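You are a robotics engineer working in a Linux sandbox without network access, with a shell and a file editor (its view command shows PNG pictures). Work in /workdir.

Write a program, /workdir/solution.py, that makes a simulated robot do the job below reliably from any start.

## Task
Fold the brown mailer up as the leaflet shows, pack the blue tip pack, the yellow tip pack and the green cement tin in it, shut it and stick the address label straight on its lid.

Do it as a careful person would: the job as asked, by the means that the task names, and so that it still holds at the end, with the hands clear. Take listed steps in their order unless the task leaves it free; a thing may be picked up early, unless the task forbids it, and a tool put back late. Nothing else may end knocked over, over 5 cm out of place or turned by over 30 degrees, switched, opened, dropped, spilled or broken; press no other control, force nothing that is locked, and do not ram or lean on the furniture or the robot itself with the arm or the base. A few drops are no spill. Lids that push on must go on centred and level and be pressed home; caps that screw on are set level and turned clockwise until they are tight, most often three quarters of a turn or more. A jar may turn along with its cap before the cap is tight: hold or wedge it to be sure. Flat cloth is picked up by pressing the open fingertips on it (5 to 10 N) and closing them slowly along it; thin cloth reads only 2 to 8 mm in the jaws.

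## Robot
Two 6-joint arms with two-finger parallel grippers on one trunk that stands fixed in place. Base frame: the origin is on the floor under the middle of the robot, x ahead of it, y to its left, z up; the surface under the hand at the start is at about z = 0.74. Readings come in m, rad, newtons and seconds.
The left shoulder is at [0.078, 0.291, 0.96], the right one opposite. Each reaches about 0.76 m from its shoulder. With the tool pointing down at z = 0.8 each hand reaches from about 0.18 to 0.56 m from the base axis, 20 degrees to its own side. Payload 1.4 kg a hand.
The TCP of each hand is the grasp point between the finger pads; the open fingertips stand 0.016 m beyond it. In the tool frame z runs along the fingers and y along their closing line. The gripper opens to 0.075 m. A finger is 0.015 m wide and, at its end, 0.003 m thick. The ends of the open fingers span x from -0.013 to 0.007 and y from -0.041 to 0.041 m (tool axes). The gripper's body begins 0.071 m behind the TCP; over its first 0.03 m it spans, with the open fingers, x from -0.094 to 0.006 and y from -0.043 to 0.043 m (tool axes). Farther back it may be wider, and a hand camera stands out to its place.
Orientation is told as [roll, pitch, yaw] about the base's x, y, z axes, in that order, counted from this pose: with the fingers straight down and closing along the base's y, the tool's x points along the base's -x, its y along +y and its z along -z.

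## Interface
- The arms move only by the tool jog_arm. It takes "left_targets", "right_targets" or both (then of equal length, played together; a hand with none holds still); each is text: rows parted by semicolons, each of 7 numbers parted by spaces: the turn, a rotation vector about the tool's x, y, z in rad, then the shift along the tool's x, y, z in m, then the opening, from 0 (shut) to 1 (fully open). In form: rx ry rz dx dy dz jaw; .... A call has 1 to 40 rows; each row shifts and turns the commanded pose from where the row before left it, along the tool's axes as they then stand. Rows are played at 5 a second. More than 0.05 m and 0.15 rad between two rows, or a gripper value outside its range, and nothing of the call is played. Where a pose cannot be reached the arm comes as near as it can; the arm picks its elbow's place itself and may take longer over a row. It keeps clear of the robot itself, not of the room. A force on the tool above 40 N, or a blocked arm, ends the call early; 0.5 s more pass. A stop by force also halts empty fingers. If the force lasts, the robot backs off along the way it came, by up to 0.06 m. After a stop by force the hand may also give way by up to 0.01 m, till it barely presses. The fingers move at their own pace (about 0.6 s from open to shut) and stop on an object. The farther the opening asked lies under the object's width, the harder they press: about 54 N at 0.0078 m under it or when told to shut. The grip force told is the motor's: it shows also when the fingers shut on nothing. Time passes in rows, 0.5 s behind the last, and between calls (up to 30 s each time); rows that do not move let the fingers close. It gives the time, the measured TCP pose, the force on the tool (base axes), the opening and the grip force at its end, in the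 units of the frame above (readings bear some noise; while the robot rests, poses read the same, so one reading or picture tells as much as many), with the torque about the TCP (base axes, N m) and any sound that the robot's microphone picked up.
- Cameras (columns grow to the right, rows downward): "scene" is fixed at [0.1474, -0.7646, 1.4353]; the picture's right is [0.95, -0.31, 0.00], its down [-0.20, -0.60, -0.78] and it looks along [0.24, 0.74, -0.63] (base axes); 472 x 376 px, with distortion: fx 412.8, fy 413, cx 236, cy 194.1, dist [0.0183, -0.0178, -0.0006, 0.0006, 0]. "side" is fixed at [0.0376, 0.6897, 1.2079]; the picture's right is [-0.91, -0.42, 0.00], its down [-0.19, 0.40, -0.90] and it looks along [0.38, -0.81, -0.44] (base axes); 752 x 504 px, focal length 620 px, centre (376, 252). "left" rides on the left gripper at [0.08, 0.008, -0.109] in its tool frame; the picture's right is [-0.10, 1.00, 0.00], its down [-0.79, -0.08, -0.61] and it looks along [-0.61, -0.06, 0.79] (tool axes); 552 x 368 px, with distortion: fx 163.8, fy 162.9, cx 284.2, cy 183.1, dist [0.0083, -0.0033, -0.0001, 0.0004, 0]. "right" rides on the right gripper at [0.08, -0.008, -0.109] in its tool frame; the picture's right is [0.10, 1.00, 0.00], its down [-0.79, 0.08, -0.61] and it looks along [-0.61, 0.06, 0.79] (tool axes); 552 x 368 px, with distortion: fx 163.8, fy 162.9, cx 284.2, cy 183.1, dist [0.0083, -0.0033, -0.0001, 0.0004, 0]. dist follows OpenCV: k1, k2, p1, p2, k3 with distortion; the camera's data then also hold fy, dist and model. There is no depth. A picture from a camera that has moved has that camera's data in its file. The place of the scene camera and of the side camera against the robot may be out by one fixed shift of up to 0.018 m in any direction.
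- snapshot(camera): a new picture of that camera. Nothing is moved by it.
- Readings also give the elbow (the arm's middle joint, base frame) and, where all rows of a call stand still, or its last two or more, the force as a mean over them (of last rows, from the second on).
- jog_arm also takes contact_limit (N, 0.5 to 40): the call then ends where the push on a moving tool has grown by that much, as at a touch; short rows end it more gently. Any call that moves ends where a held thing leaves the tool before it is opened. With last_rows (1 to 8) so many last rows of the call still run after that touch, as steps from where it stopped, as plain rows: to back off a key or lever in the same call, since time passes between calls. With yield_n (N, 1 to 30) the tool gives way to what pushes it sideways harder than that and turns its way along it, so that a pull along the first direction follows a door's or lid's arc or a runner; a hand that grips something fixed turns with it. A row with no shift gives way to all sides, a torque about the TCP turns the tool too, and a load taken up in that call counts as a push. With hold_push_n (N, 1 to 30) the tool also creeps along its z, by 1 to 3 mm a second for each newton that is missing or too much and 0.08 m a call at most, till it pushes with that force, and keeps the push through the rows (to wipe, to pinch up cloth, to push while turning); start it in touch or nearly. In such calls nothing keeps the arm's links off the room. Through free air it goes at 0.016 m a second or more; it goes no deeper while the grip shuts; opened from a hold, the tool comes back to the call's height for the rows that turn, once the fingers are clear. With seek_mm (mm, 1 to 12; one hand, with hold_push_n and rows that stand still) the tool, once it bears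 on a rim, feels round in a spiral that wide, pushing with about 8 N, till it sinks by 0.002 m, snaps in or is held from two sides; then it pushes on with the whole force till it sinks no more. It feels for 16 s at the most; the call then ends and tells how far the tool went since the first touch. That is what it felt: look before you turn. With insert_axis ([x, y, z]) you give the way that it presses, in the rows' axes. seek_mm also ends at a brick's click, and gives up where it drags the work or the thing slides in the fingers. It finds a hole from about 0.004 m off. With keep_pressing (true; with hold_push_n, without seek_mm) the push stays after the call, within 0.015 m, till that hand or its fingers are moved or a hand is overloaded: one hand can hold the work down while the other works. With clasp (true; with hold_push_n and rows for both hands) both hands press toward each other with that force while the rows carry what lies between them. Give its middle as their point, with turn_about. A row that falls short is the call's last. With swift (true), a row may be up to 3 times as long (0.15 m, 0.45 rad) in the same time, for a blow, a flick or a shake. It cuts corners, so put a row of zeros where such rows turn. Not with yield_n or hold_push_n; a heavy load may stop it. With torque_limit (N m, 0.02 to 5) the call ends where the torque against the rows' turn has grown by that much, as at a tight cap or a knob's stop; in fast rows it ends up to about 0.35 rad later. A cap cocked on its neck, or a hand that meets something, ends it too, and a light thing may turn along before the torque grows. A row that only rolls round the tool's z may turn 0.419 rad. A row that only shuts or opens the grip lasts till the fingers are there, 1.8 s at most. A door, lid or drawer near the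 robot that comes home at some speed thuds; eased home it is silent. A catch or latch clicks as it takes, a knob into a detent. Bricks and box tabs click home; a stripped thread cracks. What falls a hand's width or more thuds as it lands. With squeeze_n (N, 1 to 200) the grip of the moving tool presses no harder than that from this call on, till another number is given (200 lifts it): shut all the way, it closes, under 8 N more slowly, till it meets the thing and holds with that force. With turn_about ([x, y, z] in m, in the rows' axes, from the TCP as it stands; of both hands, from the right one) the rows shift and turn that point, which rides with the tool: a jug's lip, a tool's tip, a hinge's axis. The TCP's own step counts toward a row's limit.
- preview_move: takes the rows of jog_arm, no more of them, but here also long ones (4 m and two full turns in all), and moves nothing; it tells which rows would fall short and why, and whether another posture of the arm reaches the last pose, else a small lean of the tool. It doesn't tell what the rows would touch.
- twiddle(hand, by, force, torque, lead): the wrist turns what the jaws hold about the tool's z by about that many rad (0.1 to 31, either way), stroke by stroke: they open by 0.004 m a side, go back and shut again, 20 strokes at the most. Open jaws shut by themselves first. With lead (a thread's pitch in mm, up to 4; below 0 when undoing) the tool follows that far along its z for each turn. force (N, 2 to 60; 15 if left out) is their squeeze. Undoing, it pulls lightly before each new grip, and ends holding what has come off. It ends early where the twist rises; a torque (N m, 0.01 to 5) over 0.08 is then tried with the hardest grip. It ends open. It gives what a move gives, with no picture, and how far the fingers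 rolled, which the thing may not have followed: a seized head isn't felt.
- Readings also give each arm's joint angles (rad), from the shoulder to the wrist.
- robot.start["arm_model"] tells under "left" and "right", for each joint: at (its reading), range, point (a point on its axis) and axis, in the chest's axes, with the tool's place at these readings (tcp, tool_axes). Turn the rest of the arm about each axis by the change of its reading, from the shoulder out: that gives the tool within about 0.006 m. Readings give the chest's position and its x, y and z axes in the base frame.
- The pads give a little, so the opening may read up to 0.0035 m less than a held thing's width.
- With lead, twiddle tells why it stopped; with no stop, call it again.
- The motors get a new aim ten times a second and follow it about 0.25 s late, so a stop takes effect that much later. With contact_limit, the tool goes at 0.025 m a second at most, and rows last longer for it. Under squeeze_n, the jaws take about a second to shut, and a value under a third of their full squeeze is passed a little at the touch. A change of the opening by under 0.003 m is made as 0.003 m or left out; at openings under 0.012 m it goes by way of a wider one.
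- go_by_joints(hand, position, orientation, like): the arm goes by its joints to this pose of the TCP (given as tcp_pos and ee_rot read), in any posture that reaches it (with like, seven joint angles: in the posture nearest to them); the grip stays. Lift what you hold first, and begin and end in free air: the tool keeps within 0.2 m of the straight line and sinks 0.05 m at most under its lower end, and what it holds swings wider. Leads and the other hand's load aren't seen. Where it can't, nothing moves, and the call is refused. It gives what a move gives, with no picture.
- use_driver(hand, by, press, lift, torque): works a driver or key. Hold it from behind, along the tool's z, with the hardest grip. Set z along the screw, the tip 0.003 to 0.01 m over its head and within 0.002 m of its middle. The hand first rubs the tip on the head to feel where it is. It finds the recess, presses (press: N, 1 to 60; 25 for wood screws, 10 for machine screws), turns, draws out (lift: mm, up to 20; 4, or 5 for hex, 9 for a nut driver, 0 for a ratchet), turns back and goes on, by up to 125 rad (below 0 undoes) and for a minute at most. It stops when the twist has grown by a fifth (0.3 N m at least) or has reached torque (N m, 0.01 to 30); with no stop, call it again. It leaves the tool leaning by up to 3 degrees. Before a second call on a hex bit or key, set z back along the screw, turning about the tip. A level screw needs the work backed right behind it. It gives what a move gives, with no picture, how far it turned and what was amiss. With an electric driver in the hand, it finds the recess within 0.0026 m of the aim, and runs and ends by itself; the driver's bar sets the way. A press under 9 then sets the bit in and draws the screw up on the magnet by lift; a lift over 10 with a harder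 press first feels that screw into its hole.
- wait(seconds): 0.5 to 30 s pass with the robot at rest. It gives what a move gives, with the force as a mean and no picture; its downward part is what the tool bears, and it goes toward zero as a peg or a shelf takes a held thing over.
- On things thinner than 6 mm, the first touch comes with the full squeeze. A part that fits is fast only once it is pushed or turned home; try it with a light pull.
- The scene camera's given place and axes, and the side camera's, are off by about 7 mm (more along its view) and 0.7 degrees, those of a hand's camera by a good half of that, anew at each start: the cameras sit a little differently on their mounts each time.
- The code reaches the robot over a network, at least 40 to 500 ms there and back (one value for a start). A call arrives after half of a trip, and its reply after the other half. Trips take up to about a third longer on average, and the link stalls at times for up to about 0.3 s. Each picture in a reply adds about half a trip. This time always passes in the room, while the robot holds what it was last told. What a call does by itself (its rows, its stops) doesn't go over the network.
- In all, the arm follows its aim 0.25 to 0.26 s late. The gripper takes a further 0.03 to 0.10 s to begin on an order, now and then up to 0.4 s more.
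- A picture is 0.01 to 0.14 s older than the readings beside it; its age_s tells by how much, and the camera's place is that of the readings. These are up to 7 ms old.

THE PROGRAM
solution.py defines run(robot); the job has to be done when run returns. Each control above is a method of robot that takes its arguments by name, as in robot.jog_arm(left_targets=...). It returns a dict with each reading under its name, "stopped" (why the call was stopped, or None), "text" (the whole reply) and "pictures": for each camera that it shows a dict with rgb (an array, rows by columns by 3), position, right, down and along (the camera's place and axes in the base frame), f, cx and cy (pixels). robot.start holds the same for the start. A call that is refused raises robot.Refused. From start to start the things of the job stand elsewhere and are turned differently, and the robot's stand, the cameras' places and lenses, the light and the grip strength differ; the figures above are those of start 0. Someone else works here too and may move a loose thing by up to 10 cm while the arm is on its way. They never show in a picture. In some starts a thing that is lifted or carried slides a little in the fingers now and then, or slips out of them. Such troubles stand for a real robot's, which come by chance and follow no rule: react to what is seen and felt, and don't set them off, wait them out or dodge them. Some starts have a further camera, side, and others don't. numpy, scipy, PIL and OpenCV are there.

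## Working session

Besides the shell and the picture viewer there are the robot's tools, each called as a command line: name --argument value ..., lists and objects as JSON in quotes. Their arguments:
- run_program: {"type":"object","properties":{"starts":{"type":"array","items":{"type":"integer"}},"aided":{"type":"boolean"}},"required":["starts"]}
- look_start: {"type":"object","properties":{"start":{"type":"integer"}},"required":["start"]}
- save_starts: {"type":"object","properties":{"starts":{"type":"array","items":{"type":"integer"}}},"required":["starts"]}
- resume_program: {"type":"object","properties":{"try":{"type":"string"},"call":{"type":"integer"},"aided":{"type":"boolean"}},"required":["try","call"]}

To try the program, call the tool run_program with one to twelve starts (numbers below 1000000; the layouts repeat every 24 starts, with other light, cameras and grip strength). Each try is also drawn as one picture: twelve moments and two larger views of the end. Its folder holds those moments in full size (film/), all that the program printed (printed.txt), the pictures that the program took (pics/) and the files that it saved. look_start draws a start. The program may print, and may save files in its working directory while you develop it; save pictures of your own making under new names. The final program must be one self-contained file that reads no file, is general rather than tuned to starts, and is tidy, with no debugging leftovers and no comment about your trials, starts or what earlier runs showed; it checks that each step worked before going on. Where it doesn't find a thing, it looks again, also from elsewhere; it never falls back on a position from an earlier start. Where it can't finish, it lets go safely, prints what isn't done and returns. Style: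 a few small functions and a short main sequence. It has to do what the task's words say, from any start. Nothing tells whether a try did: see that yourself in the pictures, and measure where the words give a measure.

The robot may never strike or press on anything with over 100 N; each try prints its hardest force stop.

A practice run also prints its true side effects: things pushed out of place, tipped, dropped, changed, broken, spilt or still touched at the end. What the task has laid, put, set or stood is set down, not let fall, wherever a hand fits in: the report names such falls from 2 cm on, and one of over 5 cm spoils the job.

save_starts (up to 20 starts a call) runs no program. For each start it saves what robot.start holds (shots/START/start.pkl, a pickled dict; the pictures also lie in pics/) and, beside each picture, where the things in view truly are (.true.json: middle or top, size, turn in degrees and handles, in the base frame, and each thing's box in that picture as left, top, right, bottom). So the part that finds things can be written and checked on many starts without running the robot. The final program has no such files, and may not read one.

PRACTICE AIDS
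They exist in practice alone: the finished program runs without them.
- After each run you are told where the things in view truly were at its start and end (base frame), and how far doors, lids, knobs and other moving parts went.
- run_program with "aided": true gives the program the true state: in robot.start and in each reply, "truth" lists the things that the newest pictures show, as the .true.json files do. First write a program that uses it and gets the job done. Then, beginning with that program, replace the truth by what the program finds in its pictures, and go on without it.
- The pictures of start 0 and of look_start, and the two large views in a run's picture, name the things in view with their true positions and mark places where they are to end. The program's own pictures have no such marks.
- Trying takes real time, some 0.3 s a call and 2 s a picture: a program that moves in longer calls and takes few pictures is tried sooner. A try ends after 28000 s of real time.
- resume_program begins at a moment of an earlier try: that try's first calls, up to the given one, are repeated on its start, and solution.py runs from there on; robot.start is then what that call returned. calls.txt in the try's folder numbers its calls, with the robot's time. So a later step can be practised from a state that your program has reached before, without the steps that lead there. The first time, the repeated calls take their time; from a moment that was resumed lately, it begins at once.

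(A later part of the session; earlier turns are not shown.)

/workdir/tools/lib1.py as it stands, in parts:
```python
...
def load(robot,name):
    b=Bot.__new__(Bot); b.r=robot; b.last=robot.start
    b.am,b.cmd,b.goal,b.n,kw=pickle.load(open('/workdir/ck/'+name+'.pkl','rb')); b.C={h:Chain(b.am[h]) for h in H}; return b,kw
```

```bash
cd /workdir; cat src/g_pack.py src/h_shut.py src/i_label.py; cat exp/s.py; cat tools/lib4.py
```

```text
# ---------------------------------------------------------------- packing

def leaning(tilt, yaw=0):
    """Tool axes with the jaws level and the fingers pointing down and ahead."""
    return turn(Z, yaw) @ turn(U, tilt) @ axes(-Z, -V)


def filling(name):
    """Spheres that fill an item, about its middle."""
    size = np.array(ITEMS[name])
    return np.array([(*np.array([i, j, 0]) * (size / 2 - .009), .011) for i, j in product(np.linspace(-1, 1, 4), (-1, 0, 1))])


class Packer(Folder):
    def place_of(self, name):
        """A thing's middle and turn in the mailer's frame."""
        (R, t), (centre, yaw) = self.pose, self.things[name]
        return (centre - t) @ R, yaw - deg(log(R)[2])

    def grips(self, name):
        """Ways to take an item off the table that fit the hand into the mailer too: the grip, its tilt and its offset."""
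        (centre, yaw), (length, width, _) = self.place_of(name), ITEMS[name]
        for heading, tilt in product((yaw - 90, yaw + 90) if length > width else range(0, 360, 20), (22, 26, 30, 34, 38)):
            offset = np.interp(tilt, [20, 40], [-.022, .012]) * (length > width)
            yield Aim(centre * [1, 1, 0] + turn(Z, heading) @ V * offset + .007 * Z, leaning(tilt, heading), OPEN), tilt

    def best_grip(self, name):
        grips = list(self.grips(name))
        best = self.rank('left', [(abs(tilt - 30) / 100, [aim, aim.by(Z * .06)]) for aim, tilt in grips], [{}])[0]
        self.trace('grip', name, best.index, best.margins)
        if best.grade < .3:
            raise Failed(f'no room to grip the {name}')
        return grips[best.index]

    def fetch(self, name):
        """Slides an item to a handy place beside the mailer, with two fingertips on its top."""
        (centre, yaw), (length, width, height), (R, t) = self.place_of(name), ITEMS[name], self.pose
        out = unit((centre - (self.arms['left'].foot - t) @ R) * [1, 1, 0])
        heading, spin = deg(np.arctan2(-out[0], out[1])), (-yaw % 180 - 90) * (length > width)
        start, end = [*centre[:2] - .008 * out[:2], height], [-.205, -.028, height]
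        pull = 2 * unit(np.subtract(end, start)) - 5 * Z
        ways = [(tilt / 300 + abs(swing) / 200 + (1 - share) * abs(spin) / 200,
                 [Aim(start, leaning(tilt, heading + swing), .022, pull, HEEL),
                  Aim(end, leaning(min(tilt, 25), heading + swing + share * spin), .022, pull, HEEL)])
                for tilt, swing, share in product((5, 20, 35, 45, 50, 55), (-30, -15, 0, 15, 30), (1, .5, 0))]
        best = self.rank('left', ways, [{}])[0]
        self.trace('fetch', name, best.index, best.margins)
        start, end = ways[best.index][1]
        self.approach('left', start.by(Z * .04))
        self.move(left=[start.by(Z * h, force=NONE) for h in (.008, .004, .001)] + [start.but(force=-5 * Z), start, end], step=.015, push=3)
        self.move(left=[end.but(force=NONE), end.by(Z * .06, force=NONE)])

    def pack(self, name, u, floor):
        """Takes an item off the table and sets it down in the mailer."""
        try:
            grip, tilt = self.best_grip(name)
        except Failed:
            self.fetch(name); self.look('left', 'scene')
            if self.dry: self.things[name] = self.pose[0] @ [-.205, -.02, .009] + self.pose[1], 0
            grip, tilt = self.best_grip(name)
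        width, arm = ITEMS[name][1], self.arms['left']
        self.approach('left', grip.by(Z * .05))
        self.move(left=[grip.by(Z * .01), grip] + [grip.but(jaw=width - .012)] * 4, step=.012, squeeze=12)
        self.trace('gripped', self.last['left_width'], self.last['left_finger_force'], self.tell('left'))
        centre, yaw = self.place_of(name)
        arm.load = filling(name)
        arm.load[:, :3] = (arm.load[:, :3] @ turn(Z, yaw).T + centre - grip.tcp) @ grip.R
        down = Aim([u, np.interp(tilt, [20, 40], [-.019, .015]), floor + .007], leaning(tilt), width - .012)
        above = down.but(p=[*down.p[:2], .105])
        self.move(left=self.aim('left').by(Z * .04))
        self.travel('left', above.but(p=[-.2, down.p[1] - .03, .105]))
        self.move(left=[above.by(-V * .012), above.but(p=[*down.p[:2], .088])], step=.03); self.look('left', pose=False)
        self.move(left=[down.by(Z * .006), down.but(force=-2 * Z)], step=.008)
        self.trace('down', self.last['left_width'], self.tell('left'))
        arm.load = arm.load[:0]
        free = down.but(jaw=width + .007)
        self.move(left=[down, free, free, above.but(jaw=free.jaw)], step=.015)


# ---------------------------------------------------------------- shutting

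class Shutter(Packer):
    def hold_tuck(self, hand):
        """Pinches the tuck flap from the side and presses the mailer down by it. Gives the aims that turn the flap."""
        s = SIDES[hand]

        def at(slant, a):
            aim = pinch_on('tuck', (s * .057, .272), -s * U, -s, s * slant, {**self.angles, 'tuck': a})
            return aim.on(TIP - .018 * aim.R.T @ crease('tuck', self.angles, a)[2]).but(force=-9 * Z)
        marks, slants, beside = np.linspace(0, 84, 4), range(20, 71, 10), s * .05 * U
        options = [(abs(slant - 45) / 300, [at(slant, 0).by(beside)] + [at(slant, a) for a in marks]) for slant in slants]
        at = partial(at, slants[self.pick(hand, options, [{'tuck': a} for a in (0, *marks)], ['tuck'])])
        self.pinch(hand, at(0), way=beside)
        self.move(**{hand: at(0)})
        return at

    def bend_tuck(self, hand, at):
        """Turns the pinched tuck flap forward, which breaks its crease in."""
        self.move(**{hand: [at(a) for a in steps(0, 84, 8)]}); self.trace('turned', self.tell(hand)); self.look(OTHER[hand], 'side', pose=False)
        self.move(**{hand: [at(a) for a in steps(84, 45, 10)]})
        self.let_go(hand)
        self.angles['tuck'] = 40

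    def bend_wing(self, hand, angle=165):
        """Sweeps a wing forward and over, so that it stays square to the lid."""
        name = hand + ' wing'
        start, (out, up) = self.angles.get(name, 0), crease(name, self.angles, 0)[2:]

        def at(pad, a):
            return pad(a, np.interp(a, [0, 60], [60, 38]), .015)
        pads, marks = self.pads(name, [(0, SIDES[hand] * -.008)]), np.linspace(start, angle, 6)
        at = partial(at, pads[self.pick(hand, [(cost, [at(pad, a) for a in marks]) for cost, pad in pads],
                                        [{name: a} for a in marks], [name, 'lid'])][1])
        self.trace('wing', at.args[0].args[2:])
        behind = at(start).by(-up * .008)
        self.approach(hand, behind.by(out * .045))
        self.move(**{hand: [behind, at(start)]}, step=.012)
        self.follow(hand, at, steps(start, angle, 22), 12); self.look(hand, pose=False)
        self.move(**{hand: [at(a) for a in steps(angle, 85, 10)] + [at(85).by(out * .008 + up * .04)]}, brace=True)
        self.angles[name] = 86

    def corner(self, lid, tuck):
        """Where the near fingertip bears on the tuck flap, the lid's front corner, and where the far tip bears on the lid."""
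        crest, _, way, inside = crease('tuck', {**self.angles, 'lid': lid}, tuck)
        along, under = crease('lid', self.angles, lid)[2:]
        return crest + way * .035 - inside * CARD / 2, crest - under * CARD / 2, crest - along * .027 - under * CARD / 2

    def forked(self, u, swing, lid, tuck, tilt, play=.008):
        """The near fingertip on the tuck flap, and the far finger behind the lid."""
        near, *behind = self.corner(lid, tuck)
        R = turn(U, tilt) @ turn(V, swing) @ axes(-Z, U * np.sign(u))
        far = np.sign(R[1, 1])
        span = ((behind - near) @ R[:, 1] * far).max() + play
        return Aim(near + u * U, R, span, -Z * np.interp(tuck, [50, 100], [0, 5]), finger=-far)

    def shut_lid(self, hand):
        """Folds the tuck flap in between two fingers, and swings the lid down until the flap is behind the front wall."""
        start = self.angles['tuck']
        marks = [(0, start, 22), (4, 90, 22), (4, 120, 22), (22, 140, 22, 0), (68, 140, 68, 0)]
        ways = list(product(SIDES[hand] * np.array([.02, .04]), SIDES[hand] * np.array([0, 12, 24, 36])))
        options = [(abs(swing) / 200, [self.forked(u, swing, *m) for m in marks]) for u, swing in ways]
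        way = ways[self.pick(hand, options, [{'lid': m[0], 'tuck': m[1]} for m in marks], ['lid', 'tuck'])]
        at = partial(self.forked, *way)
        self.trace('fork', at.args)
        self.approach(hand, at(*marks[0]).by(Z * .02 + V * .012))
        self.follow(hand, lambda a: at(4, a, 22), steps(start, 120, 22)); self.look(hand, 'side', pose=False)
        self.move(**{hand: [at(12, 130, 22, .004), at(*marks[3])]}, step=.01, squeeze=200)
        self.angles.update(lid=22, tuck=140)
        self.trace('sandwich', self.last[hand + '_width'], self.tell(hand)); self.look(hand, 'side')
        hinge, held, lid = crease('lid', self.angles)[0], self.felt(hand), self.angles['lid']
        self.move(**{hand: [held.turned(hinge, U, a - lid).but(force=-Z * np.interp(a, [26, 45], [6, 3])) for a in steps(lid, 68, 6)]}, step=.01)
        self.angles['lid'] = 68
        self.trace('swung', self.last[hand + '_width'], self.tell(hand)); self.look(hand, 'side')
        self.press_lid(hand, way[0], at(0, 0, 0).R)

    def press_lid(self, hand, u, upright):
        """Lets the tuck flap spring against the front wall, and pushes the lid home with the far finger."""
        def at(lid, tilt, jaw, force=4):
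            return Aim(self.corner(lid, 0)[2] + u * U, turn(U, tilt) @ upright, jaw, -force * Z, finger=np.sign(upright[1, 1]))

        def easing(tuck):
            near, _, far = self.corner(68, tuck)
            return at(68, deg(np.arctan2((far - near)[2], (far - near)[1])), norm(far - near) if tuck > 120 else .036)
        self.move(**{hand: [easing(a) for a in (138, 125, 110)] + [at(68, 14, .038)]}, step=.01); self.trace('upright', self.tell(hand)); self.look(hand, 'side', pose=False)
        self.move(**{hand: at(68, 14, .07)})
        self.trace('opened', self.tell(hand)); self.look(hand, 'side', 'scene', pose=False)
        self.clicks = 0
        self.move(**{hand: [at(a, 14, .07, 5) for a in steps(68, 90, 4)]}, step=.004)
        self.trace('closed', self.tell(hand), self.clicks); self.look(hand, 'side', pose=False)
        for f in 10, 22:
            self.move(**{hand: [at(90, 14, .07, f)] * 2}, push=3)
            self.trace('closed', self.tell(hand), self.clicks); self.look(hand, 'side', pose=False)
        self.move(**{hand: [at(90, 14, .07, 0), at(90, 14, .07, 0).by(Z * .06)]})


# ---------------------------------------------------------------- the label

LABEL, BITE = np.array([.076, .114]), .012


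def slanting(yaw, pitch):
    """Tool axes with one finger above the other, pointing ahead and down."""
    return turn(Z, yaw) @ turn(U, -pitch) @ axes(V, U)


class Labeller(Shutter):
    def take_label(self, pitches=range(25, 71, 5)):
        """Lifts the label's free end with the lower finger, pinches it and peels the label off."""
        centre, yaw = self.place_of('address label')
        way = turn(Z, yaw) @ V
        edge = centre - way * LABEL[1] / 2

        def at(pitch, lift, jaw):
            R = slanting(yaw, pitch)
            shift = .03 * (way * (1 - np.cos(rad(lift))) + Z * np.sin(rad(lift)))
            return Aim(edge + shift, R, jaw, point=TIP - BITE * Z, finger=-np.sign(R[2, 1]))

        def below(pitch):
            return at(pitch, 0, min((.02 + BITE * np.sin(rad(pitch))) / np.cos(rad(pitch)), OPEN)).by(-Z * .008)
        options = [(pitch / 100, [below(pitch).by(-way * .025), below(pitch), at(pitch, pitch, 0)]) for pitch in pitches]
        best = self.rank('right', options, [{}])[0]
        pitch = pitches[best.index]; self.trace('label', pitch, best.margins)
        start = below(pitch)
        self.approach('right', start.by(-way * .025 + Z * .03))
        self.move(right=[start.by(-way * .025), start], step=.01); self.trace('below', self.tell('right')); self.look('right', 'side')
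        self.move(right=[at(pitch, a, start.jaw) for a in steps(0, .6 * pitch, 8)], step=.004); self.look('right', 'side')
        held = at(pitch, .7 * pitch, 0)
        self.move(right=held.but(jaw=start.jaw).toward(held, 1, 1) + [held] * 3, squeeze=20)
        self.trace('pinch', self.last['right_width'], self.tell('right')); self.look('right', 'side')
        for k in 1, 2, 3:
            self.move(right=held.by(k * (way * .008 + Z * .03)), step=.008); self.trace('peel', self.tell('right')); self.look('right', 'side')

    def laid(self, pitch, slope):
        """The pinch when the label's far edge is in its place on the lid and its body slopes up from there."""
        def rise(a):
            return Z * np.sin(rad(a)) - V * np.cos(rad(a))
        return Aim([.02, LABEL[1] / 2 - .001 - slope / 8000, .0765] + .084 * rise(slope) + (.03 - BITE) * rise(pitch), slanting(0, pitch))

    def stick_label(self, pitches=(22, 26, 30, 35, 40, 45)):
        """Lays the label on the lid, pins it there with the other hand and draws the fingers off it."""
        options = [(pitch / 100, [self.laid(pitch, 0), self.laid(pitch, 0).by(-V * .04), self.laid(pitch, 40)]) for pitch in pitches]
        pins = [(cost, [aim.by(Z * .073)]) for cost, (aim,) in self.stands('left', [(0, (.02, .03))], NONE)]
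        choice, pin = self.pair(self.rank('right', options, [{}], ['lid', 'front', 'tuck']), self.rank('left', pins, [{}], ['lid'], keep=60))
        at, pin = partial(self.laid, pitches[choice]), pins[pin][1][0]
        self.trace('stick', pitches[choice], pin.R[:, 2], *self.margin)
        self.travel('right', at(40).by(Z * .03))
        self.move(right=[at(a) for a in steps(40, -1, 5)], step=.005)
        self.approach('left', pin.by(Z * .04))
        self.move(left=[pin.by(Z * h, force=NONE) for h in (.008, .004, .001)] + [pin.but(force=-14 * Z)])
        free = at(-1).on(TIP, -np.sign(at(0).R[2, 1])).but(jaw=.012)
        self.move(right=[free, free])
        for d in .01, .02, .03, .045:
            self.move(right=free.by(-V * d), step=.004); print(self.tell('right')); self.look('side', pose=False)
        self.move(right=free.by(-V * .045 + Z * .05))
        self.leave('left')

    def press_label(self):
        rows = [Aim([.02, v, .076], leaning(20, -25), .04, -7 * Z, HEEL) for v in np.linspace(.047, -.047, 8)]
        self.approach('left', rows[0].by(Z * .03))
        self.move(left=[aim for row in rows for aim in (row.by(Z * .004, force=NONE), row.but(force=NONE), row, row, row.by(Z * .007, force=NONE))], push=4)
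        self.move(left=self.aim('left').by(Z * .04))


NEAR=[(abs(u+.03)*2,(u,v)) for u,v in product((-.07,-.05,-.03),(-.035,-.015))]
def s_drag(b): b.drag(-90,(.418,0)); b.look('scene')
def s_ear(b): b.pry('right','right front ear',[(0,-.012),(.05,0)],NEAR,42); D(b,right_front_ear=17)
def s_start(b):
    b.start_front('right',NEAR); b.look('right','side'); D(b,front=20)
    if b.angles['front']<10: raise Failed('flat')
def s_over(b): b.verbose=True; b.overbend('right','front',[(abs(u)*2,u) for u in(-.07,-.05,-.03,.03,.05,.07)],ON_BASE,148); b.look('right','side','scene'); b.verbose=False
def s_fe(b):
    for h in 'right','left': b.turn_ear(h); b.look(h,'side')
REAR=[(abs(u)*2+(v<.06)*.05,(u,v)) for u,v in product((-.07,-.05,-.03,0,.03,.05,.07),(.035,.09))]
MID=[(abs(u)*2+abs(v)*3,(u,v)) for u,v in product((-.06,-.03,0,.03,.06),(0,.02))]
def side(b,h):
    s=SIDES[h]; ear=h+' back ear'; n=h+' outer'
    b.pry(h,ear,[(0,s*.008)],REAR,50); D(b,**{ear:22})
    b.overbend(h,ear,[(0,s*.008)],REAR); b.look(h)
def flap_up(b,h):
    b.pry(h,h+' top',[(0,0),(.1,.025),(.1,-.025)],MID,55); D(b,**{h+' top':22})
    b.start_side(h,MID); b.look(h,'side')
def s_back(b): b.park('right'); b.raise_back('left',48); b.look('right'); b.raise_back('right',88); b.look('left','side')
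def s_hold(b): b.hold_walls('left'); b.look('right','side','scene')
def s_roll(b): b.roll('right')
def s_roll2(b):
    b.let_go('left',.044); b.look('left','scene','side'); b.roll('left'); b.let_go('right',.03,.08); b.look('right','scene','side')
def s_pack(b):
    b.let_go('left',.03,.08); b.park('right'); b.look('left','scene')
    for n,u,fl in zip(ITEMS,(.034,-.034,0),(.003,.003,.021)):
        b.pack(n,u,fl); b.look('left'); print(mm(b.place_of(n)[0]),round(b.place_of(n)[1]))
def s_w1(b): b.hold_tuck('left'); b.look('right'); b.bend_wing('right'); b.look('right')
def s_w2(b):
    b.let_go('left'); at=b.hold_tuck('right'); b.look('left'); b.bend_wing('left'); b.look('left'); b.bend_tuck('right',at); b.look('right','side')
def s_lid(b): b.park('right'); b.look('left'); b.shut_lid('left'); b.look('left','side','scene')
STAGES=[('d',s_drag),('a',s_ear),('b',s_start),('c',s_over),('e',s_fe),('f',lambda b:side(b,'left')),('g',lambda b:side(b,'right')),('i',lambda b:flap_up(b,'right')),('j',lambda b:flap_up(b,'left')),('h',s_back),('l',s_hold),('k',s_roll),('m',s_roll2),('n',s_pack),('o',s_w1),('p',s_w2),('r',s_lid)]

def lab(b,c):
    t=truth(b.robot.snapshot(camera=c),'address label'); print('label',t and (mm(b.place_of('address label')[0]),t['centre'],t['yaw'],t['tilt'],t['foot_top_z']))
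def s_take(b):
    b.park('left'); b.take_label(); lab(b,'side')
STAGES+=[('s',s_take)]
def s_lay(b):
    b.stick_label(); lab(b,'side'); b.look('left'); b.press_label(); b.park('left'); b.look('left','side'); lab(b,'side')
STAGES+=[('t',s_lay)]


import os, pickle, time, itertools
np.set_printoptions(precision=3,suppress=True,linewidth=200)
def notes(r):
    return ' // '.join(l for l in r['text'].split('\n') if l and not l.startswith(('t:','left_','right_','chest','left joints','right joints','stops so far')))
def truth(r,name):
    for t in r.get('truth',[]):
        if t['name']==name: return t
def pname(n):
    n=n[13:]
    return {'front wall':'front','back wall':'back'}.get(n) or n.replace(' wall top',' top').replace(' wall','').replace('lid wing','wing').replace('tuck flap','tuck').replace('lid tuck','tuck')
def tangles(r): return {pname(t['name']):t['now'] for t in r.get('truth',[]) if 'now' in t}
def short(n): return ''.join(w[0] for w in n.split())
def mm(v): return np.round(np.array(v)*1e3).astype(int).tolist()
class Count:
    def __init__(s,r,n): s.r=r; s.n=n; s.start=r.start; s.Refused=getattr(r,'Refused',Exception)
    def __getattr__(s,name):
        def f(**k):
            s.n+=1; r=getattr(s.r,name)(**k)
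            if name!='snapshot' and notes(r): print('NOTE',s.n,notes(r)[:160])
            return r
        return f
class Bot(Mover):
    verbose=False
    def __init__(s,robot,start,ck=None):
        cal=pickle.load(open('/workdir/ck/cal.pkl','rb')); s.start=start; s.dry=isinstance(robot,Fake)
        Mover.__init__(s,Count(robot,0)); s.things={}; s.angles={}; s.obstacles=np.array([[0,0,9.]]),np.array([0.])
        if ck: s.am,s.command,goal,s.wanted,s.robot.n,s.pose,s.angles=pickle.load(open('/workdir/ck/'+ck+'.pkl','rb')); s.goal={h:Aim(**g) for h,g in goal.items()}
        else: s.am=robot.start['arm_model']
        s.arms={h:Arm(s.am[h],np.array([0,0,.96]),cal[start,h][:12]) for h in HANDS}
        s.shown=dict(s.angles)
        if not ck: s.resume(); s.see(robot.start)
        else:
            a=dict(s.angles); s.see(Fake(start).start,False); s.angles=a
    def joints(s,h): return s.wanted[h] if s.dry and h in s.wanted else Mover.joints(s,h)
    def see(s,r,pose=True):
        t=truth(r,'brown mailer')
        if t and pose: s.pose=turn(Z,t['yaw']),np.array([*t['centre'][:2],.74])
        for n in list(ITEMS)+['address label']:
            i=truth(r,n)
            if i: s.things[n]=np.array(i['centre']),i['yaw']
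        s.angles.update(tangles(r)); return t and (t['centre'],t['yaw'],t['tilt'])
    def look(s,*cams,pose=True,tag=''):
        if s.dry: return
        a={}; m=None
        for c in cams:
            r=s.robot.snapshot(camera=c); m=s.see(r,pose) or m; a.update(tangles(r))
            os.makedirs('views',exist_ok=True)
            pickle.dump(dict(cam=c,pic=r['pictures'][c],truth=r.get('truth'),q={h:s.joints(h) for h in HANDS},felt={h:vars(s.felt(h)) for h in HANDS},pose=s.pose,angles=dict(s.angles),width={h:s.last[h+'_width'] for h in HANDS},start=s.start),open('views/%03d.pkl'%s.robot.n,'wb'))
        old=getattr(s,'shown',{}); ch={k:v for k,v in a.items() if abs(v-old.get(k,0))>1.5}; s.shown={**old,**ch}
        s.dry or print(tag,' '.join('%s=%g'%(short(k),v) for k,v in sorted(ch.items())),m if m!=getattr(s,'m',0) else ''); s.m=m
    def tell(s,h):
        f=s.felt(h); return '%s %s d%s F%s'%(h[0],mm(f.p),mm(f.p-s.aim(h).p),f.force.round(1).tolist())
    def trace(s,*a):
        if s.verbose if a[0]=='step' else a[0]!='travel' or a[3].max()>.4: print(*a)
    def follow(s,hand,at,angles,*a,**k):
        try: Mover.follow(s,hand,at,angles,*a,**k)
        finally: print(' follow',round(angles[-1]),s.tell(hand))
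    def save(s,name):
        pickle.dump((s.am,s.command,{h:vars(g) for h,g in s.goal.items()},s.wanted,s.robot.n,s.pose,s.angles),open('/workdir/ck/'+name+('_dry' if s.dry else '')+'.pkl','wb')); print('CK',name,s.robot.n)
def guard(f):
    def g(robot):
        try: f(robot)
        except Failed as e: print('FAILED',e)
    return g
class Fake:
    "dry run: no physics"
    def __init__(s,start):
        import json,glob
        s.start=pickle.load(open(f'/workdir/shots/{start}/start.pkl','rb')); s.start['truth']=[t for f in glob.glob(f'/workdir/shots/{start}/pics/*.true.json') for t in json.load(open(f))['things']]; s.start.update(text='',stopped=None)
    def __getattr__(s,n): return lambda **k:s.start
def staged(start,first,last,*stages):
    "stages: (name, f); resumes from the checkpoint named first"
    @guard
    def run(robot):
        names=[n for n,f in stages]; dry=isinstance(robot,Fake)
        b=Labeller(robot,start,first)
        for n,f in stages[names.index(first)+1 if first else 0:]:
            f(b); b.save(n)
            if n==last: break
    return run
def D(b,**k):
    if b.dry: b.angles.update({n.replace('_',' '):a for n,a in k.items()})
```

```bash
cd /workdir; cat tools/fit1.py tools/g2.py tools/cal11.py tools/layouts.py tools/mont.py tools/cam.py
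```

```text
import sys; sys.path.insert(0,'/workdir/tools')
from kin import *; from cam import project
import cv2,pickle
from scipy.ndimage import map_coordinates
HALF=[(0,-.117),(.006,-.1185),(.0105,-.123),(.012,-.13),(.0902,-.1299),(.1238,-.1254),(.1478,-.1118),(.1478,-.062),(.149,-.0582),(.1735,-.0582),(.1745,-.0541),(.2498,-.051),(.2498,-.041),(.2518,-.038),(.2518,-.021),(.2498,-.018),(.2498,.018),(.2518,.021),(.2518,.038),(.2498,.041),(.2498,.051),(.1745,.0541),(.1735,.0582),(.149,.0582),(.1478,.062),(.1478,.1118),(.1238,.1254),(.1,.1273),(.095,.13),(.1,.1335),(.1048,.1354),(.1211,.145),(.137,.1598),(.1515,.1786),(.1515,.2104),(.0894,.2325),(.0876,.2373),(.083,.239),(.0828,.2885),(.0784,.2978),(.0684,.3065),(0,.3068)]
def outline(H=HALF):
    H=np.array(H); return np.vstack([H,(H*[-1,1])[-2:0:-1]])
def samples(poly,step=0.004):
    P=[];Tn=[]
    for a,b in zip(poly,np.roll(poly,-1,0)):
        L=np.linalg.norm(b-a)
        if L<0.007: continue
        n=max(1,int((L-.004)/step)); t=(.002+(L-.004)*(np.arange(n)+.5)/n)/L
        P+=list(a+np.outer(t,b-a)); Tn+=[(b-a)/L]*n
    return np.array(P),np.array(Tn)
def signals(rgb):
    a=rgb.astype(np.float32); s=a.sum(2)+1
    ch=cv2.GaussianBlur((a[...,0]-a[...,2])/s,(0,0),.7)
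    return a[...,0]-a[...,2],ch,s/3
def cam_with(c,x):
    R=rv(x[3:]); d=dict(c); d['position']=c['position']+x[:3]
    for k in('right','down','along'): d[k]=R@c[k]
    return d
def measure(sig,px,nrm,rng):
    rb,ch,v=sig; t=np.arange(-rng-4,rng+4.01,.5)
    q=px[:,None]+nrm[:,None]*t[None,:,None]
    g=lambda im:map_coordinates(im,[q[...,1],q[...,0]],order=1,mode='constant',cval=np.nan)
    C,V,B=g(ch),g(v),g(rb)
    k=8; i=np.arange(k,len(t)-k)
    ins=(C[:,i-k]+C[:,i-k+2])/2; out=(C[:,i+k]+C[:,i+k-2])/2
    ok=(ins>.11)&(ins<.3)&(out<.08)&(V[:,i+k]>75)&(V[:,i-k]>60)
    mid=(B[:,i-k+2]+B[:,i+k-2])/2
    a,b=B[:,i]-mid,B[:,i+1]-mid
    ok&=(a>0)&(b<=0)
    pos=t[i]+.5*a/(a-b+1e-9)
    pos=np.where(ok,pos,1e3); j=np.abs(pos).argmin(1)
    return pos[np.arange(len(px)),j]
def fit_view(c,P,N,x0=None,rngs=(30,20,12,6,3,2,2),prior=(.01,.06)):
    sig=signals(c['rgb']); x=np.zeros(6) if x0 is None else x0.copy(); W=np.diag([1/prior[0]]*3+[1/prior[1]]*3)
    for rng in rngs:
        cc=cam_with(c,x); dep=(P-cc['position'])@cc['along']
        px=project(cc,P); n=project(cc,P+N*1e-4)-px; tg=project(cc,P+np.cross([0,0,1],N)*1e-4)-px
        m=np.c_[tg[:,1],-tg[:,0]]; m*=np.sign((m*n).sum(1))[:,None]; m/=np.linalg.norm(m,axis=1)[:,None]
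        side=((project(cc,P-[0,0,.003])-px)*m).sum(1); d=measure(sig,px,m,rng)+.225-.366*np.clip(side,0,1)-.18*np.clip(side-1,0,3); ok=(np.abs(d)<99)&(dep>.03)
        Pk,m,tgt=P[ok],m[ok],(px*m).sum(1)[ok]+d[ok]
        for _ in range(4):
            f=lambda y:(project(cam_with(c,y),Pk)*m).sum(1)-tgt
            r=f(x); J=np.array([(f(x+e*1e-5)-r)/1e-5 for e in np.eye(6)]).T
            s=max(.25,rng/8); w=1/(1+(r/s)**2)/s**2/2
            A=J.T@(J*w[:,None]); x=x-np.linalg.solve(A+W@W,J.T@(w*r)+W@W@x)
    return x,A,r,ok
def draw(c,polys,k=2):
    im=cv2.resize(c['rgb'][...,::-1],None,fx=k,fy=k,interpolation=cv2.INTER_CUBIC)
    for P in polys:
        Q=np.vstack([np.linspace(a,b,6) for a,b in zip(P,np.roll(P,-1,0))]); Q=Q[(Q-c['position'])@c['along']>.02]
        for p in (project(c,Q)+.5)*k-.5:
            if abs(p).max()<5000: cv2.circle(im,tuple(np.round(p).astype(int)),1,(255,0,0),-1)
    return im
def pose_of(start):
    import json,glob
    T={}
    for f in glob.glob(f'/workdir/shots/{start%24}/pics/*.true.json'):
        for t in json.load(open(f))['things']: T[t['name']]=t
    m=T['brown mailer']; c=np.array(m['centre'][:2]); ys=[]
    for a,b in (('left inner wall','right inner wall'),('left wall top','right wall top'),('left lid wing','right lid wing'),('left front ear','right front ear'),('left back ear','right back ear')):
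        a,b=T.get('brown mailer '+a),T.get('brown mailer '+b)
        if a and b:
            for k in('centre','pivot'): ys.append(np.subtract(b[k],a[k])[:2])
    y=np.sum([v*np.linalg.norm(v) for v in ys],0) if ys else None
    return c,(np.arctan2(y[1],y[0]) if ys else np.radians(m['yaw']))
if __name__=='__main__':
    out={}
    for s in ('016_start11','016_start10','016_start20','017_start0','017_start5','017_start11'):
        m,am,D=pickle.load(open(f'/workdir/runs/{s}/views.pkl','rb')); c0,yaw=pose_of(int(s[9:])); print(s,c0,np.degrees(yaw),m['yaw'])
        R=rv([0,0,yaw]); to=lambda p:np.c_[p,0*p[:,0]]@R.T+[*c0,.743]
        p,t=samples(outline()); P=to(p); N=np.c_[t[:,1],-t[:,0],0*t[:,0]]@R.T
        res=[];ims=[]
        for h,r,c in D:
            x,A,e,ok=fit_view(c,P,N); res.append((x,A,e,ok))
            if np.median(abs(e))>.2: print(h[0],np.round(x[:3]*1e3,1),np.round(np.degrees(x[3:]),1),ok.sum(),(abs(e)<.7).sum(),round(np.median(abs(e)),2))
            ims.append(draw(cam_with(c,x),[to(outline())],1))
        out[s]=res
        cv2.imwrite(f'/workdir/v/f{s}.png',np.vstack([np.hstack(ims[i:i+4]) for i in range(0,16,4)]))
    pickle.dump(out,open('/workdir/ck/fits.pkl','wb'))
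from fit1 import *
np.set_printoptions(precision=2,suppress=True,linewidth=200)
OUT=np.array([(.006,.0405,.016),(.006,.0418,.008),(.006,.0432,0),(.006,.045,-.011),(.006,.049,-.021),(.006,.0535,-.031),(.006,.058,-.041)])
INN=np.array([(.006,.0375,.016),(-.006,.0375,.016),(-.0125,.0375,.008),(-.0195,.0375,0),(-.0287,.0375,-.011)])
OUT+=[-.001,.0004,0]; INN+=[-.001,.0004,0]
def segs(OUT,INN):
    L=np.vstack([OUT[::-1],INN]); P=[];Tn=[];S=[];I=[]
    for sg in(1,-1):
        for i,(a,b) in enumerate(zip(L,L[1:])):
            for t in ((.5,) if i==len(OUT)-1 else (.2,.5,.8)): P.append((a+(b-a)*t)*[1,sg,1]); Tn.append((b-a)*[1,sg,1]); S.append(sg); I.append(i)
    return np.array(P),np.array(Tn),np.array(S),np.array(I)
def dark_edge(v,px,m,rng):
    t=np.arange(-rng-3,rng+3.01,.25); q=px[:,None]+m[:,None]*t[None,:,None]
    V=map_coordinates(v,[q[...,1],q[...,0]],order=1); k=8; i=np.arange(k,len(t)-k)
    g=np.where(V[:,i-k]<85,V[:,i+2]-V[:,i-2],0)*np.exp(-.5*(t[i]/rng)**2*.5); j=g.argmax(1)+k; n=np.arange(len(px))
    lo,hi=V[n,j-6],V[n,j+6]; w=np.clip((V[n[:,None],j[:,None]+np.arange(-6,7)]-lo[:,None])/(hi-lo+1e-6)[:,None],0,1)
    return t[j]+(6.5-w.sum(1))*.25,hi-lo>25
def local(c,p,R): return dict(c,position=(c['position']-p)@R,right=c['right']@R,down=c['down']@R,along=c['along']@R)
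def fit_mount(c,P,Tn,S):
    v=c['rgb'].astype('f4').mean(2); x=np.zeros(3)
    for rng in(12,8,4,2,2):
        pr=lambda y,Q=P:project(dict(c,position=c['position']+y),Q)
        px=pr(x); tg=pr(x,P+Tn*.01)-px; m=np.c_[-tg[:,1],tg[:,0]]*S[:,None]; m/=np.linalg.norm(m,axis=1)[:,None]
        d,ok=dark_edge(v,px,m,rng); J=np.array([((pr(x+e*1e-5)-px)*m).sum(1)/1e-5 for e in np.eye(3)]).T; dx=np.zeros(3)
        for _ in range(5):
            r=d-J@dx; w=ok/(1+(r/(rng/4))**2); dx=np.linalg.solve(J.T@(J*w[:,None])+np.eye(3)*1e4,J.T@(w*d))
        x=x+dx
    return x,np.where(ok,d-J@dx,np.nan)
if __name__=='__main__':
    C=[]
    for s in range(24):
        st=pickle.load(open(f'../shots/{s}/start.pkl','rb'))
        for h in('left','right'): C.append(local(st['pictures'][h],np.array(st[h+'_tcp_pos']),rpy2R(st[h+'_ee_rot'])))
    P,Tn,S,I=segs(OUT,INN); X,E=zip(*[fit_mount(c,P,Tn,S) for c in C]); X=np.array(X)*1e3; E=np.array(E)
    for k in(0,1):
        print(X[k::2].mean(0),X[k::2].std(0)); G=np.array([c['position'] for c in C[k::2]])*1e3; print(' given',G.mean(0),G.std(0),'true',(G+X[k::2]).mean(0),(G+X[k::2]).std(0))
        print(np.nanmedian(E[k::2],0).reshape(2,-1))
    print(np.nanmedian(abs(E-np.nanmedian(E,0))))
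import io,contextlib
with contextlib.redirect_stdout(io.StringIO()): from errm4 import *
out={}
for st in ('11','10','20','0','5'):
  for h in('left','right'):
    rows=[d for s,hh,r in DD if s[9:]==st and hh==h for d in r]; A=np.diag(np.radians([.35,.35,.4,2.5,1.3,1.2,.6,.2,.2,.1,.3,.1,.03,.03,.03,.3,.3,.3])**-2.); g=A@np.radians([0]*10+[-.85]+[0]*7)
    for d in rows:
        b=blocks(d); B=np.hstack([b[n][0] for n in('off','base','cam')]); W=np.linalg.inv(np.linalg.inv(d['A'])+np.diag([.0004]*3+[.001]*3)**2); t=grav(d)
        x=d['x']-d['J']@np.radians(t*[0,.05,0,.29,1.0,0]+np.tanh(t/.1)*[0,0,0,.14,0,0]+d['dir2']*[-.09,-.03,0,0,0,0])
        A+=B.T@W@B; g+=B.T@W@x
    out[int(st),h]=np.linalg.solve(A,g)
    if st=='11': print(np.degrees(out[11,h]))
pickle.dump(out,open('../ck/cal.pkl','wb'))
import json,glob,numpy as np,cv2,sys,pickle
sys.path.insert(0,'/workdir/tools')
from fit1 import outline
L={}
for s in range(24):
    d={}
    for f in glob.glob(f'/workdir/shots/{s}/pics/*.true.json'):
        for t in json.load(open(f))['things']: d[t['name']]=t
    L[s]=d
if __name__=='__main__':
  S=230; tiles=[]
  for s in range(24):
    W,Hh=260,200; px=lambda p:np.round(np.c_[W/2-np.array(p)[:,1]*S,Hh-(np.array(p)[:,0]-.08)*S]*8).astype(np.int32)
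    # rectified scene picture as background
    j=json.load(open(f'/workdir/shots/{s}/pics/000_scene.json')); im=cv2.imread(f'/workdir/shots/{s}/pics/000_scene.png')
    st=pickle.load(open(f'/workdir/shots/{s}/start.pkl','rb')); c=st['pictures']['scene']; im=np.ascontiguousarray(c['rgb'][...,::-1])
    yy,xx=np.mgrid[:Hh,:W]; P=np.stack([(Hh-yy)/S+.08,(W/2-xx)/S,0*xx+.74],-1)-c['position']; z=P@np.array(c['along'])
    im=cv2.remap(im,(c['f']*(P@np.array(c['right']))/z+c['cx']).astype('f4'),(c['f']*(P@np.array(c['down']))/z+c['cy']).astype('f4'),cv2.INTER_LINEAR)
    for n,t in L[s].items():
        a=np.radians(t.get('yaw',0)); R=np.array([[np.cos(a),-np.sin(a)],[np.sin(a),np.cos(a)]])
        if n=='brown mailer': P=outline()
        elif 'mailer' in n: continue
        else: P=np.array([[1,1],[1,-1],[-1,-1],[-1,1]])*t['size'][:2]/2
        cv2.polylines(im,[px(P@R.T+t['centre'][:2])],True,(0,255,255) if n=='brown mailer' else (0,0,255),1,cv2.LINE_AA,3)
    cv2.polylines(im,[px([[.16,.5],[.16,-.5]])],False,(255,0,0),1,cv2.LINE_AA,3); cv2.putText(im,str(s),(3,15),0,.5,(0,255,0),1); tiles.append(im)
  cv2.imwrite('/workdir/v/layouts.png',np.vstack([np.hstack(tiles[i:i+6]) for i in range(0,24,6)]))
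import sys
from PIL import Image, ImageDraw
# usage: mont.py out cols scale file[:l,t,r,b] ...
out,cols,sc=sys.argv[1],int(sys.argv[2]),float(sys.argv[3]); ims=[]
for f in sys.argv[4:]:
    n,*c=f.split(':'); im=Image.open(n).convert('RGB')
    if c: im=im.crop([int(x) for x in c[0].split(',')])
    k=sc if sc<20 else sc/im.size[0]
    im=im.resize((int(im.size[0]*k),int(im.size[1]*k)),Image.LANCZOS); ImageDraw.Draw(im).text((3,3),n.split('/')[-1],fill='red'); ims.append(im)
w=max(i.size[0] for i in ims); h=max(i.size[1] for i in ims)
W=Image.new('RGB',(w*cols,h*((len(ims)+cols-1)//cols)))
for k,i in enumerate(ims): W.paste(i,((k%cols)*w,(k//cols)*h))
W.save(out)
import numpy as np
def project(c,P):
    X=(np.atleast_2d(P)-c['position'])@np.array([c['right'],c['down'],c['along']]).T
    z=np.maximum(X[:,2],1e-3); x,y=X[:,0]/z,X[:,1]/z
    k1,k2,p1,p2,k3=c.get('dist',np.zeros(5)); r=np.minimum(x*x+y*y,5); g=1+k1*r+k2*r*r+k3*r**3
    return np.c_[c['f']*(x*g+2*p1*x*y+p2*(r+2*x*x))+c['cx'],c.get('fy',c['f'])*(y*g+p1*(r+2*y*y)+2*p2*x*y)+c['cy']]
```

```bash
cd /workdir; for d in runs/0[5-8]*_start11; do n=$(ls $d/views 2>/dev/null | wc -l); echo -n "$(basename $d | cut -c1-3):$n "; done; echo; cat tools/errm4.py | head -40; python3 - <<'E'
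import pickle,glob
f=sorted(glob.glob('/workdir/runs/077_start11/views/*.pkl'))
for x in f:
    d=pickle.load(open(x,'rb')); print(x[-7:],d['cam'],end='; ')
print(d['pic'].keys()); print([ (t['name'],t.get('now')) for t in d['truth']][:30])
E
```

```text
050:0 051:0 052:0 053:7 054:11 055:8 056:4 057:3 058:0 059:3 060:10 061:14 062:11 063:10 064:8 065:14 066:9 067:19 068:18 069:10 070:13 071:15 072:21 073:8 074:7 075:3 076:15 077:22 078:8 079:12 080:6 081:31 082:19 083:21 084:21 085:5 086:15 087:2 088:4 
import errm,g2
from errm import *
DD=list(data()); old=errm.blocks; P,Tn,S,I=g2.segs(g2.OUT,g2.INN)
for s,h,rows in DD:
    X=np.array([g2.fit_mount(g2.local(d['c'],d['p'],d['R']),P,Tn,S)[0] for d in rows if d['r'][h+'_width']>.07]); x=np.median(X,0)
    print(s,h,x*1e3,X.std(0)*1e3,fit(rows,['off','cam'])[0][6:9]*1e3); prev=None
    L=[l for l in pickle.load(open(f'../runs/{s}/log.pkl','rb')) if l[0]==h] if s[:3]=='017' else None
    for i,d in enumerate(rows):
        d['x']=d['x']-np.r_[d['R']@x,0,0,0]
        d['dir']=np.zeros(6) if prev is None else np.tanh((d['q']-prev)/.02); prev=d['q']
        d['dn']=np.tanh(np.linalg.solve(np.vstack([np.cross(d['Ax'],d['p']-d['P']).T,d['Ax'].T]),[0,0,-.04,0,0,0])/.02)
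        d['dir2']=np.where(abs(d['dn'])>.7,d['dn'],d['dir'])
        if L:
            dq=L[3*i+1][2]-L[3*i][2]; d['dir2']=np.where(abs(dq)>.002,np.sign(dq),d['dir'])
def blocks(d):
    b=old(d); b['bl']=(d['J']*d['dir2'],.01); b['cam']=(b['cam'][0],[.0007]*3+[.006]*3); b['base']=(b['base'][0],[.01]*3+[.02]*3)
    b['shift']=(b['base'][0],[.01]*3+[1e-5]*3)
    for i in range(1,6):
        b['l%d'%i]=(np.block([[np.eye(3),-sk(d['pc']-d['P'][i])],[np.zeros((3,3)),np.eye(3)]])@np.kron(np.eye(2),d['Fr'][i-1][0]),[.002]*3+[.01]*3)
    b['sin']=(d['J']*np.sin(d['q']),.02); b['cos']=(d['J']*np.cos(d['q']),.02)
    return b
errm.blocks=blocks
if __name__=='__main__':
  for names in ('off cam','off cam shift','off cam base','off cam shift bl','off cam shift lin','off cam shift grav','off cam base bl grav lin','off cam base l1 l2 l3 l4 l5','off cam base sin cos'):
    E=np.vstack([fit(r,names.split())[1] for s,h,r in DD]); print(names,1.48*np.median(abs(E),0))
  for s,h,r in DD:
    th,E=fit(r,['off','cam','base']); print(s,h,np.degrees(th[:6]),th[12:15]*1e3,np.degrees(th[15:]))
    if s==20 and h=='right':
      for d,e in zip(r,E): print(d['q'],e)
272.pkl right; 278.pkl right; 280.pkl right; 282.pkl right; 284.pkl right; 286.pkl right; 288.pkl right; 291.pkl right; 294.pkl left; 295.pkl scene; 296.pkl side; 307.pkl left; 313.pkl left; 315.pkl left; 317.pkl left; 319.pkl left; 321.pkl left; 323.pkl left; 326.pkl left; 329.pkl right; 330.pkl scene; 331.pkl side; dict_keys(['position', 'right', 'down', 'along', 'f', 'cx', 'cy', 'age_s', 'rgb'])
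[('brown mailer', None), ('blue tip pack', None), ('yellow tip pack', None), ('green cement tin', None), ('address label', None), ('brown mailer left outer wall', 90.3), ('brown mailer left inner wall', 88.9), ('brown mailer left front ear', 89.9), ('brown mailer left wall top', 91.4), ('brown mailer right wall top', 89.9), ('brown mailer right front ear', 89.5), ('brown mailer right inner wall', 89.5), ('brown mailer right outer wall', 89.6), ('brown mailer front wall', 89.1), ('brown mailer right lid wing', 0.0), ('brown mailer back wall', 89.1)]
```

View /workdir/v/layouts.png

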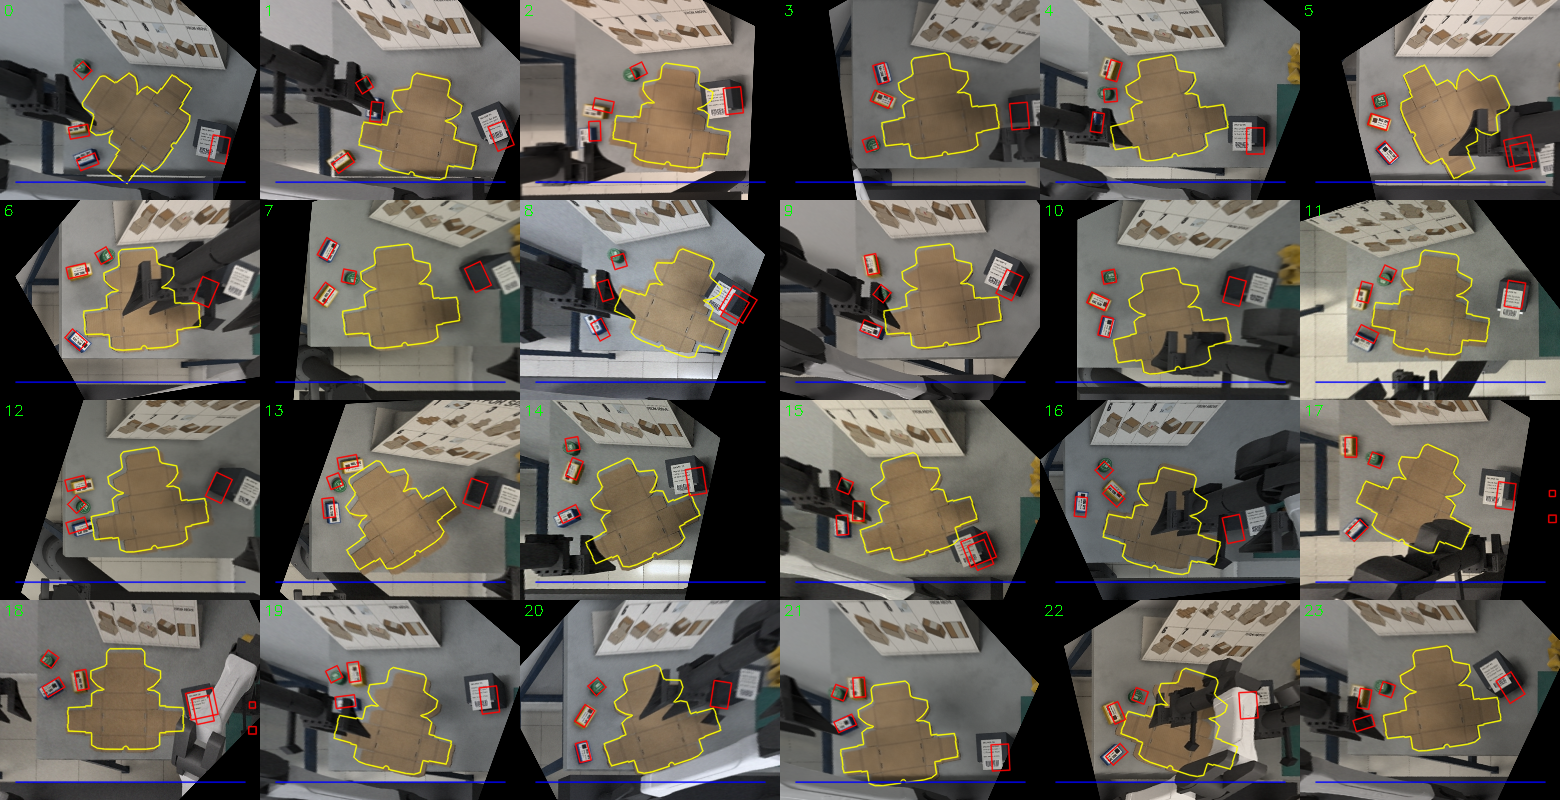

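```bash
cd /workdir; python3 - <<'E'
import pickle,glob,cv2,numpy as np
rows=[]
for r in ('056','057','060','061','063','072','077','078','081','084'):
    f=sorted(glob.glob(f'runs/{r}_start11/views/*.pkl'))
    print(r,[(x[-7:-4],pickle.load(open(x,'rb'))['cam'][:2]) for x in f])
E
```

```text
056 [('006', 'sc'), ('014', 'ri'), ('026', 'ri'), ('027', 'si')]
057 [('014', 'ri'), ('026', 'ri'), ('027', 'si')]
060 [('047', 'ri'), ('050', 'ri'), ('051', 'si'), ('052', 'sc'), ('059', 'ri'), ('061', 'ri'), ('062', 'si'), ('070', 'le'), ('072', 'le'), ('073', 'si')]
061 [('082', 'le'), ('099', 'le'), ('102', 'le'), ('112', 'le'), ('126', 'le'), ('129', 'le'), ('130', 'si'), ('140', 'ri'), ('154', 'ri'), ('157', 'ri'), ('167', 'ri'), ('181', 'ri'), ('184', 'ri'), ('185', 'si')]
063 [('191', 'ri'), ('200', 'ri'), ('207', 'ri'), ('209', 'ri'), ('210', 'si'), ('220', 'le'), ('229', 'le'), ('236', 'le'), ('238', 'le'), ('239', 'si')]
072 [('245', 'ri'), ('250', 'le'), ('251', 'si'), ('254', 'le'), ('256', 'le'), ('257', 'si'), ('259', 'ri'), ('260', 'si'), ('261', 'sc'), ('268', 'ri'), ('273', 'ri'), ('279', 'ri'), ('281', 'ri'), ('285', 'ri'), ('287', 'ri'), ('289', 'ri'), ('291', 'ri'), ('293', 'ri'), ('295', 'ri'), ('297', 'ri'), ('298', 'si')]
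077 [('272', 'ri'), ('278', 'ri'), ('280', 'ri'), ('282', 'ri'), ('284', 'ri'), ('286', 'ri'), ('288', 'ri'), ('291', 'ri'), ('294', 'le'), ('295', 'sc'), ('296', 'si'), ('307', 'le'), ('313', 'le'), ('315', 'le'), ('317', 'le'), ('319', 'le'), ('321', 'le'), ('323', 'le'), ('326', 'le'), ('329', 'ri'), ('330', 'sc'), ('331', 'si')]
078 [('334', 'le'), ('335', 'sc'), ('341', 'le'), ('344', 'le'), ('350', 'le'), ('353', 'le'), ('359', 'le'), ('362', 'le')]
081 [('366', 'ri'), ('377', 'ri'), ('379', 'ri'), ('384', 'le'), ('395', 'le'), ('397', 'le'), ('399', 'le'), ('400', 'si'), ('403', 'ri'), ('404', 'si'), ('406', 'le'), ('409', 'le'), ('410', 'si'), ('413', 'le'), ('414', 'si'), ('416', 'le'), ('417', 'si'), ('419', 'le'), ('420', 'si'), ('422', 'le'), ('423', 'si'), ('424', 'sc'), ('426', 'le'), ('427', 'si'), ('429', 'le'), ('430', 'si'), ('432', 'le'), ('433', 'si'), ('435', 'le'), ('436', 'si'), ('437', 'sc')]
084 [('406', 'le'), ('412', 'le'), ('413', 'si'), ('415', 'le'), ('416', 'si'), ('418', 'le'), ('419', 'si'), ('421', 'le'), ('422', 'si'), ('424', 'le'), ('425', 'si'), ('426', 'sc'), ('428', 'le'), ('429', 'si'), ('431', 'le'), ('432', 'si'), ('434', 'le'), ('435', 'si'), ('437', 'le'), ('438', 'si'), ('439', 'sc')]
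```

```bash
cd /workdir; python3 - <<'E'
import pickle,glob,cv2,numpy as np
L=['056/014','060/050','060/061','061/102','063/209','072/245','072/250','072/259','077/294','077/329','078/334','078/362','081/379','081/403','084/406','084/437']
ims=[]
for l in L:
    r,n=l.split('/'); d=pickle.load(open(f'runs/{r}_start11/views/{n}.pkl','rb')); im=np.ascontiguousarray(d['pic']['rgb'][...,::-1]); im=cv2.resize(im,(414,276),interpolation=cv2.INTER_AREA); cv2.putText(im,l+d['cam'],(3,15),0,.5,(0,255,0),1); ims.append(im)
cv2.imwrite('v/m.png',np.vstack([np.hstack(ims[i:i+4]) for i in range(0,16,4)]))
E
```

```text
(no output)
```

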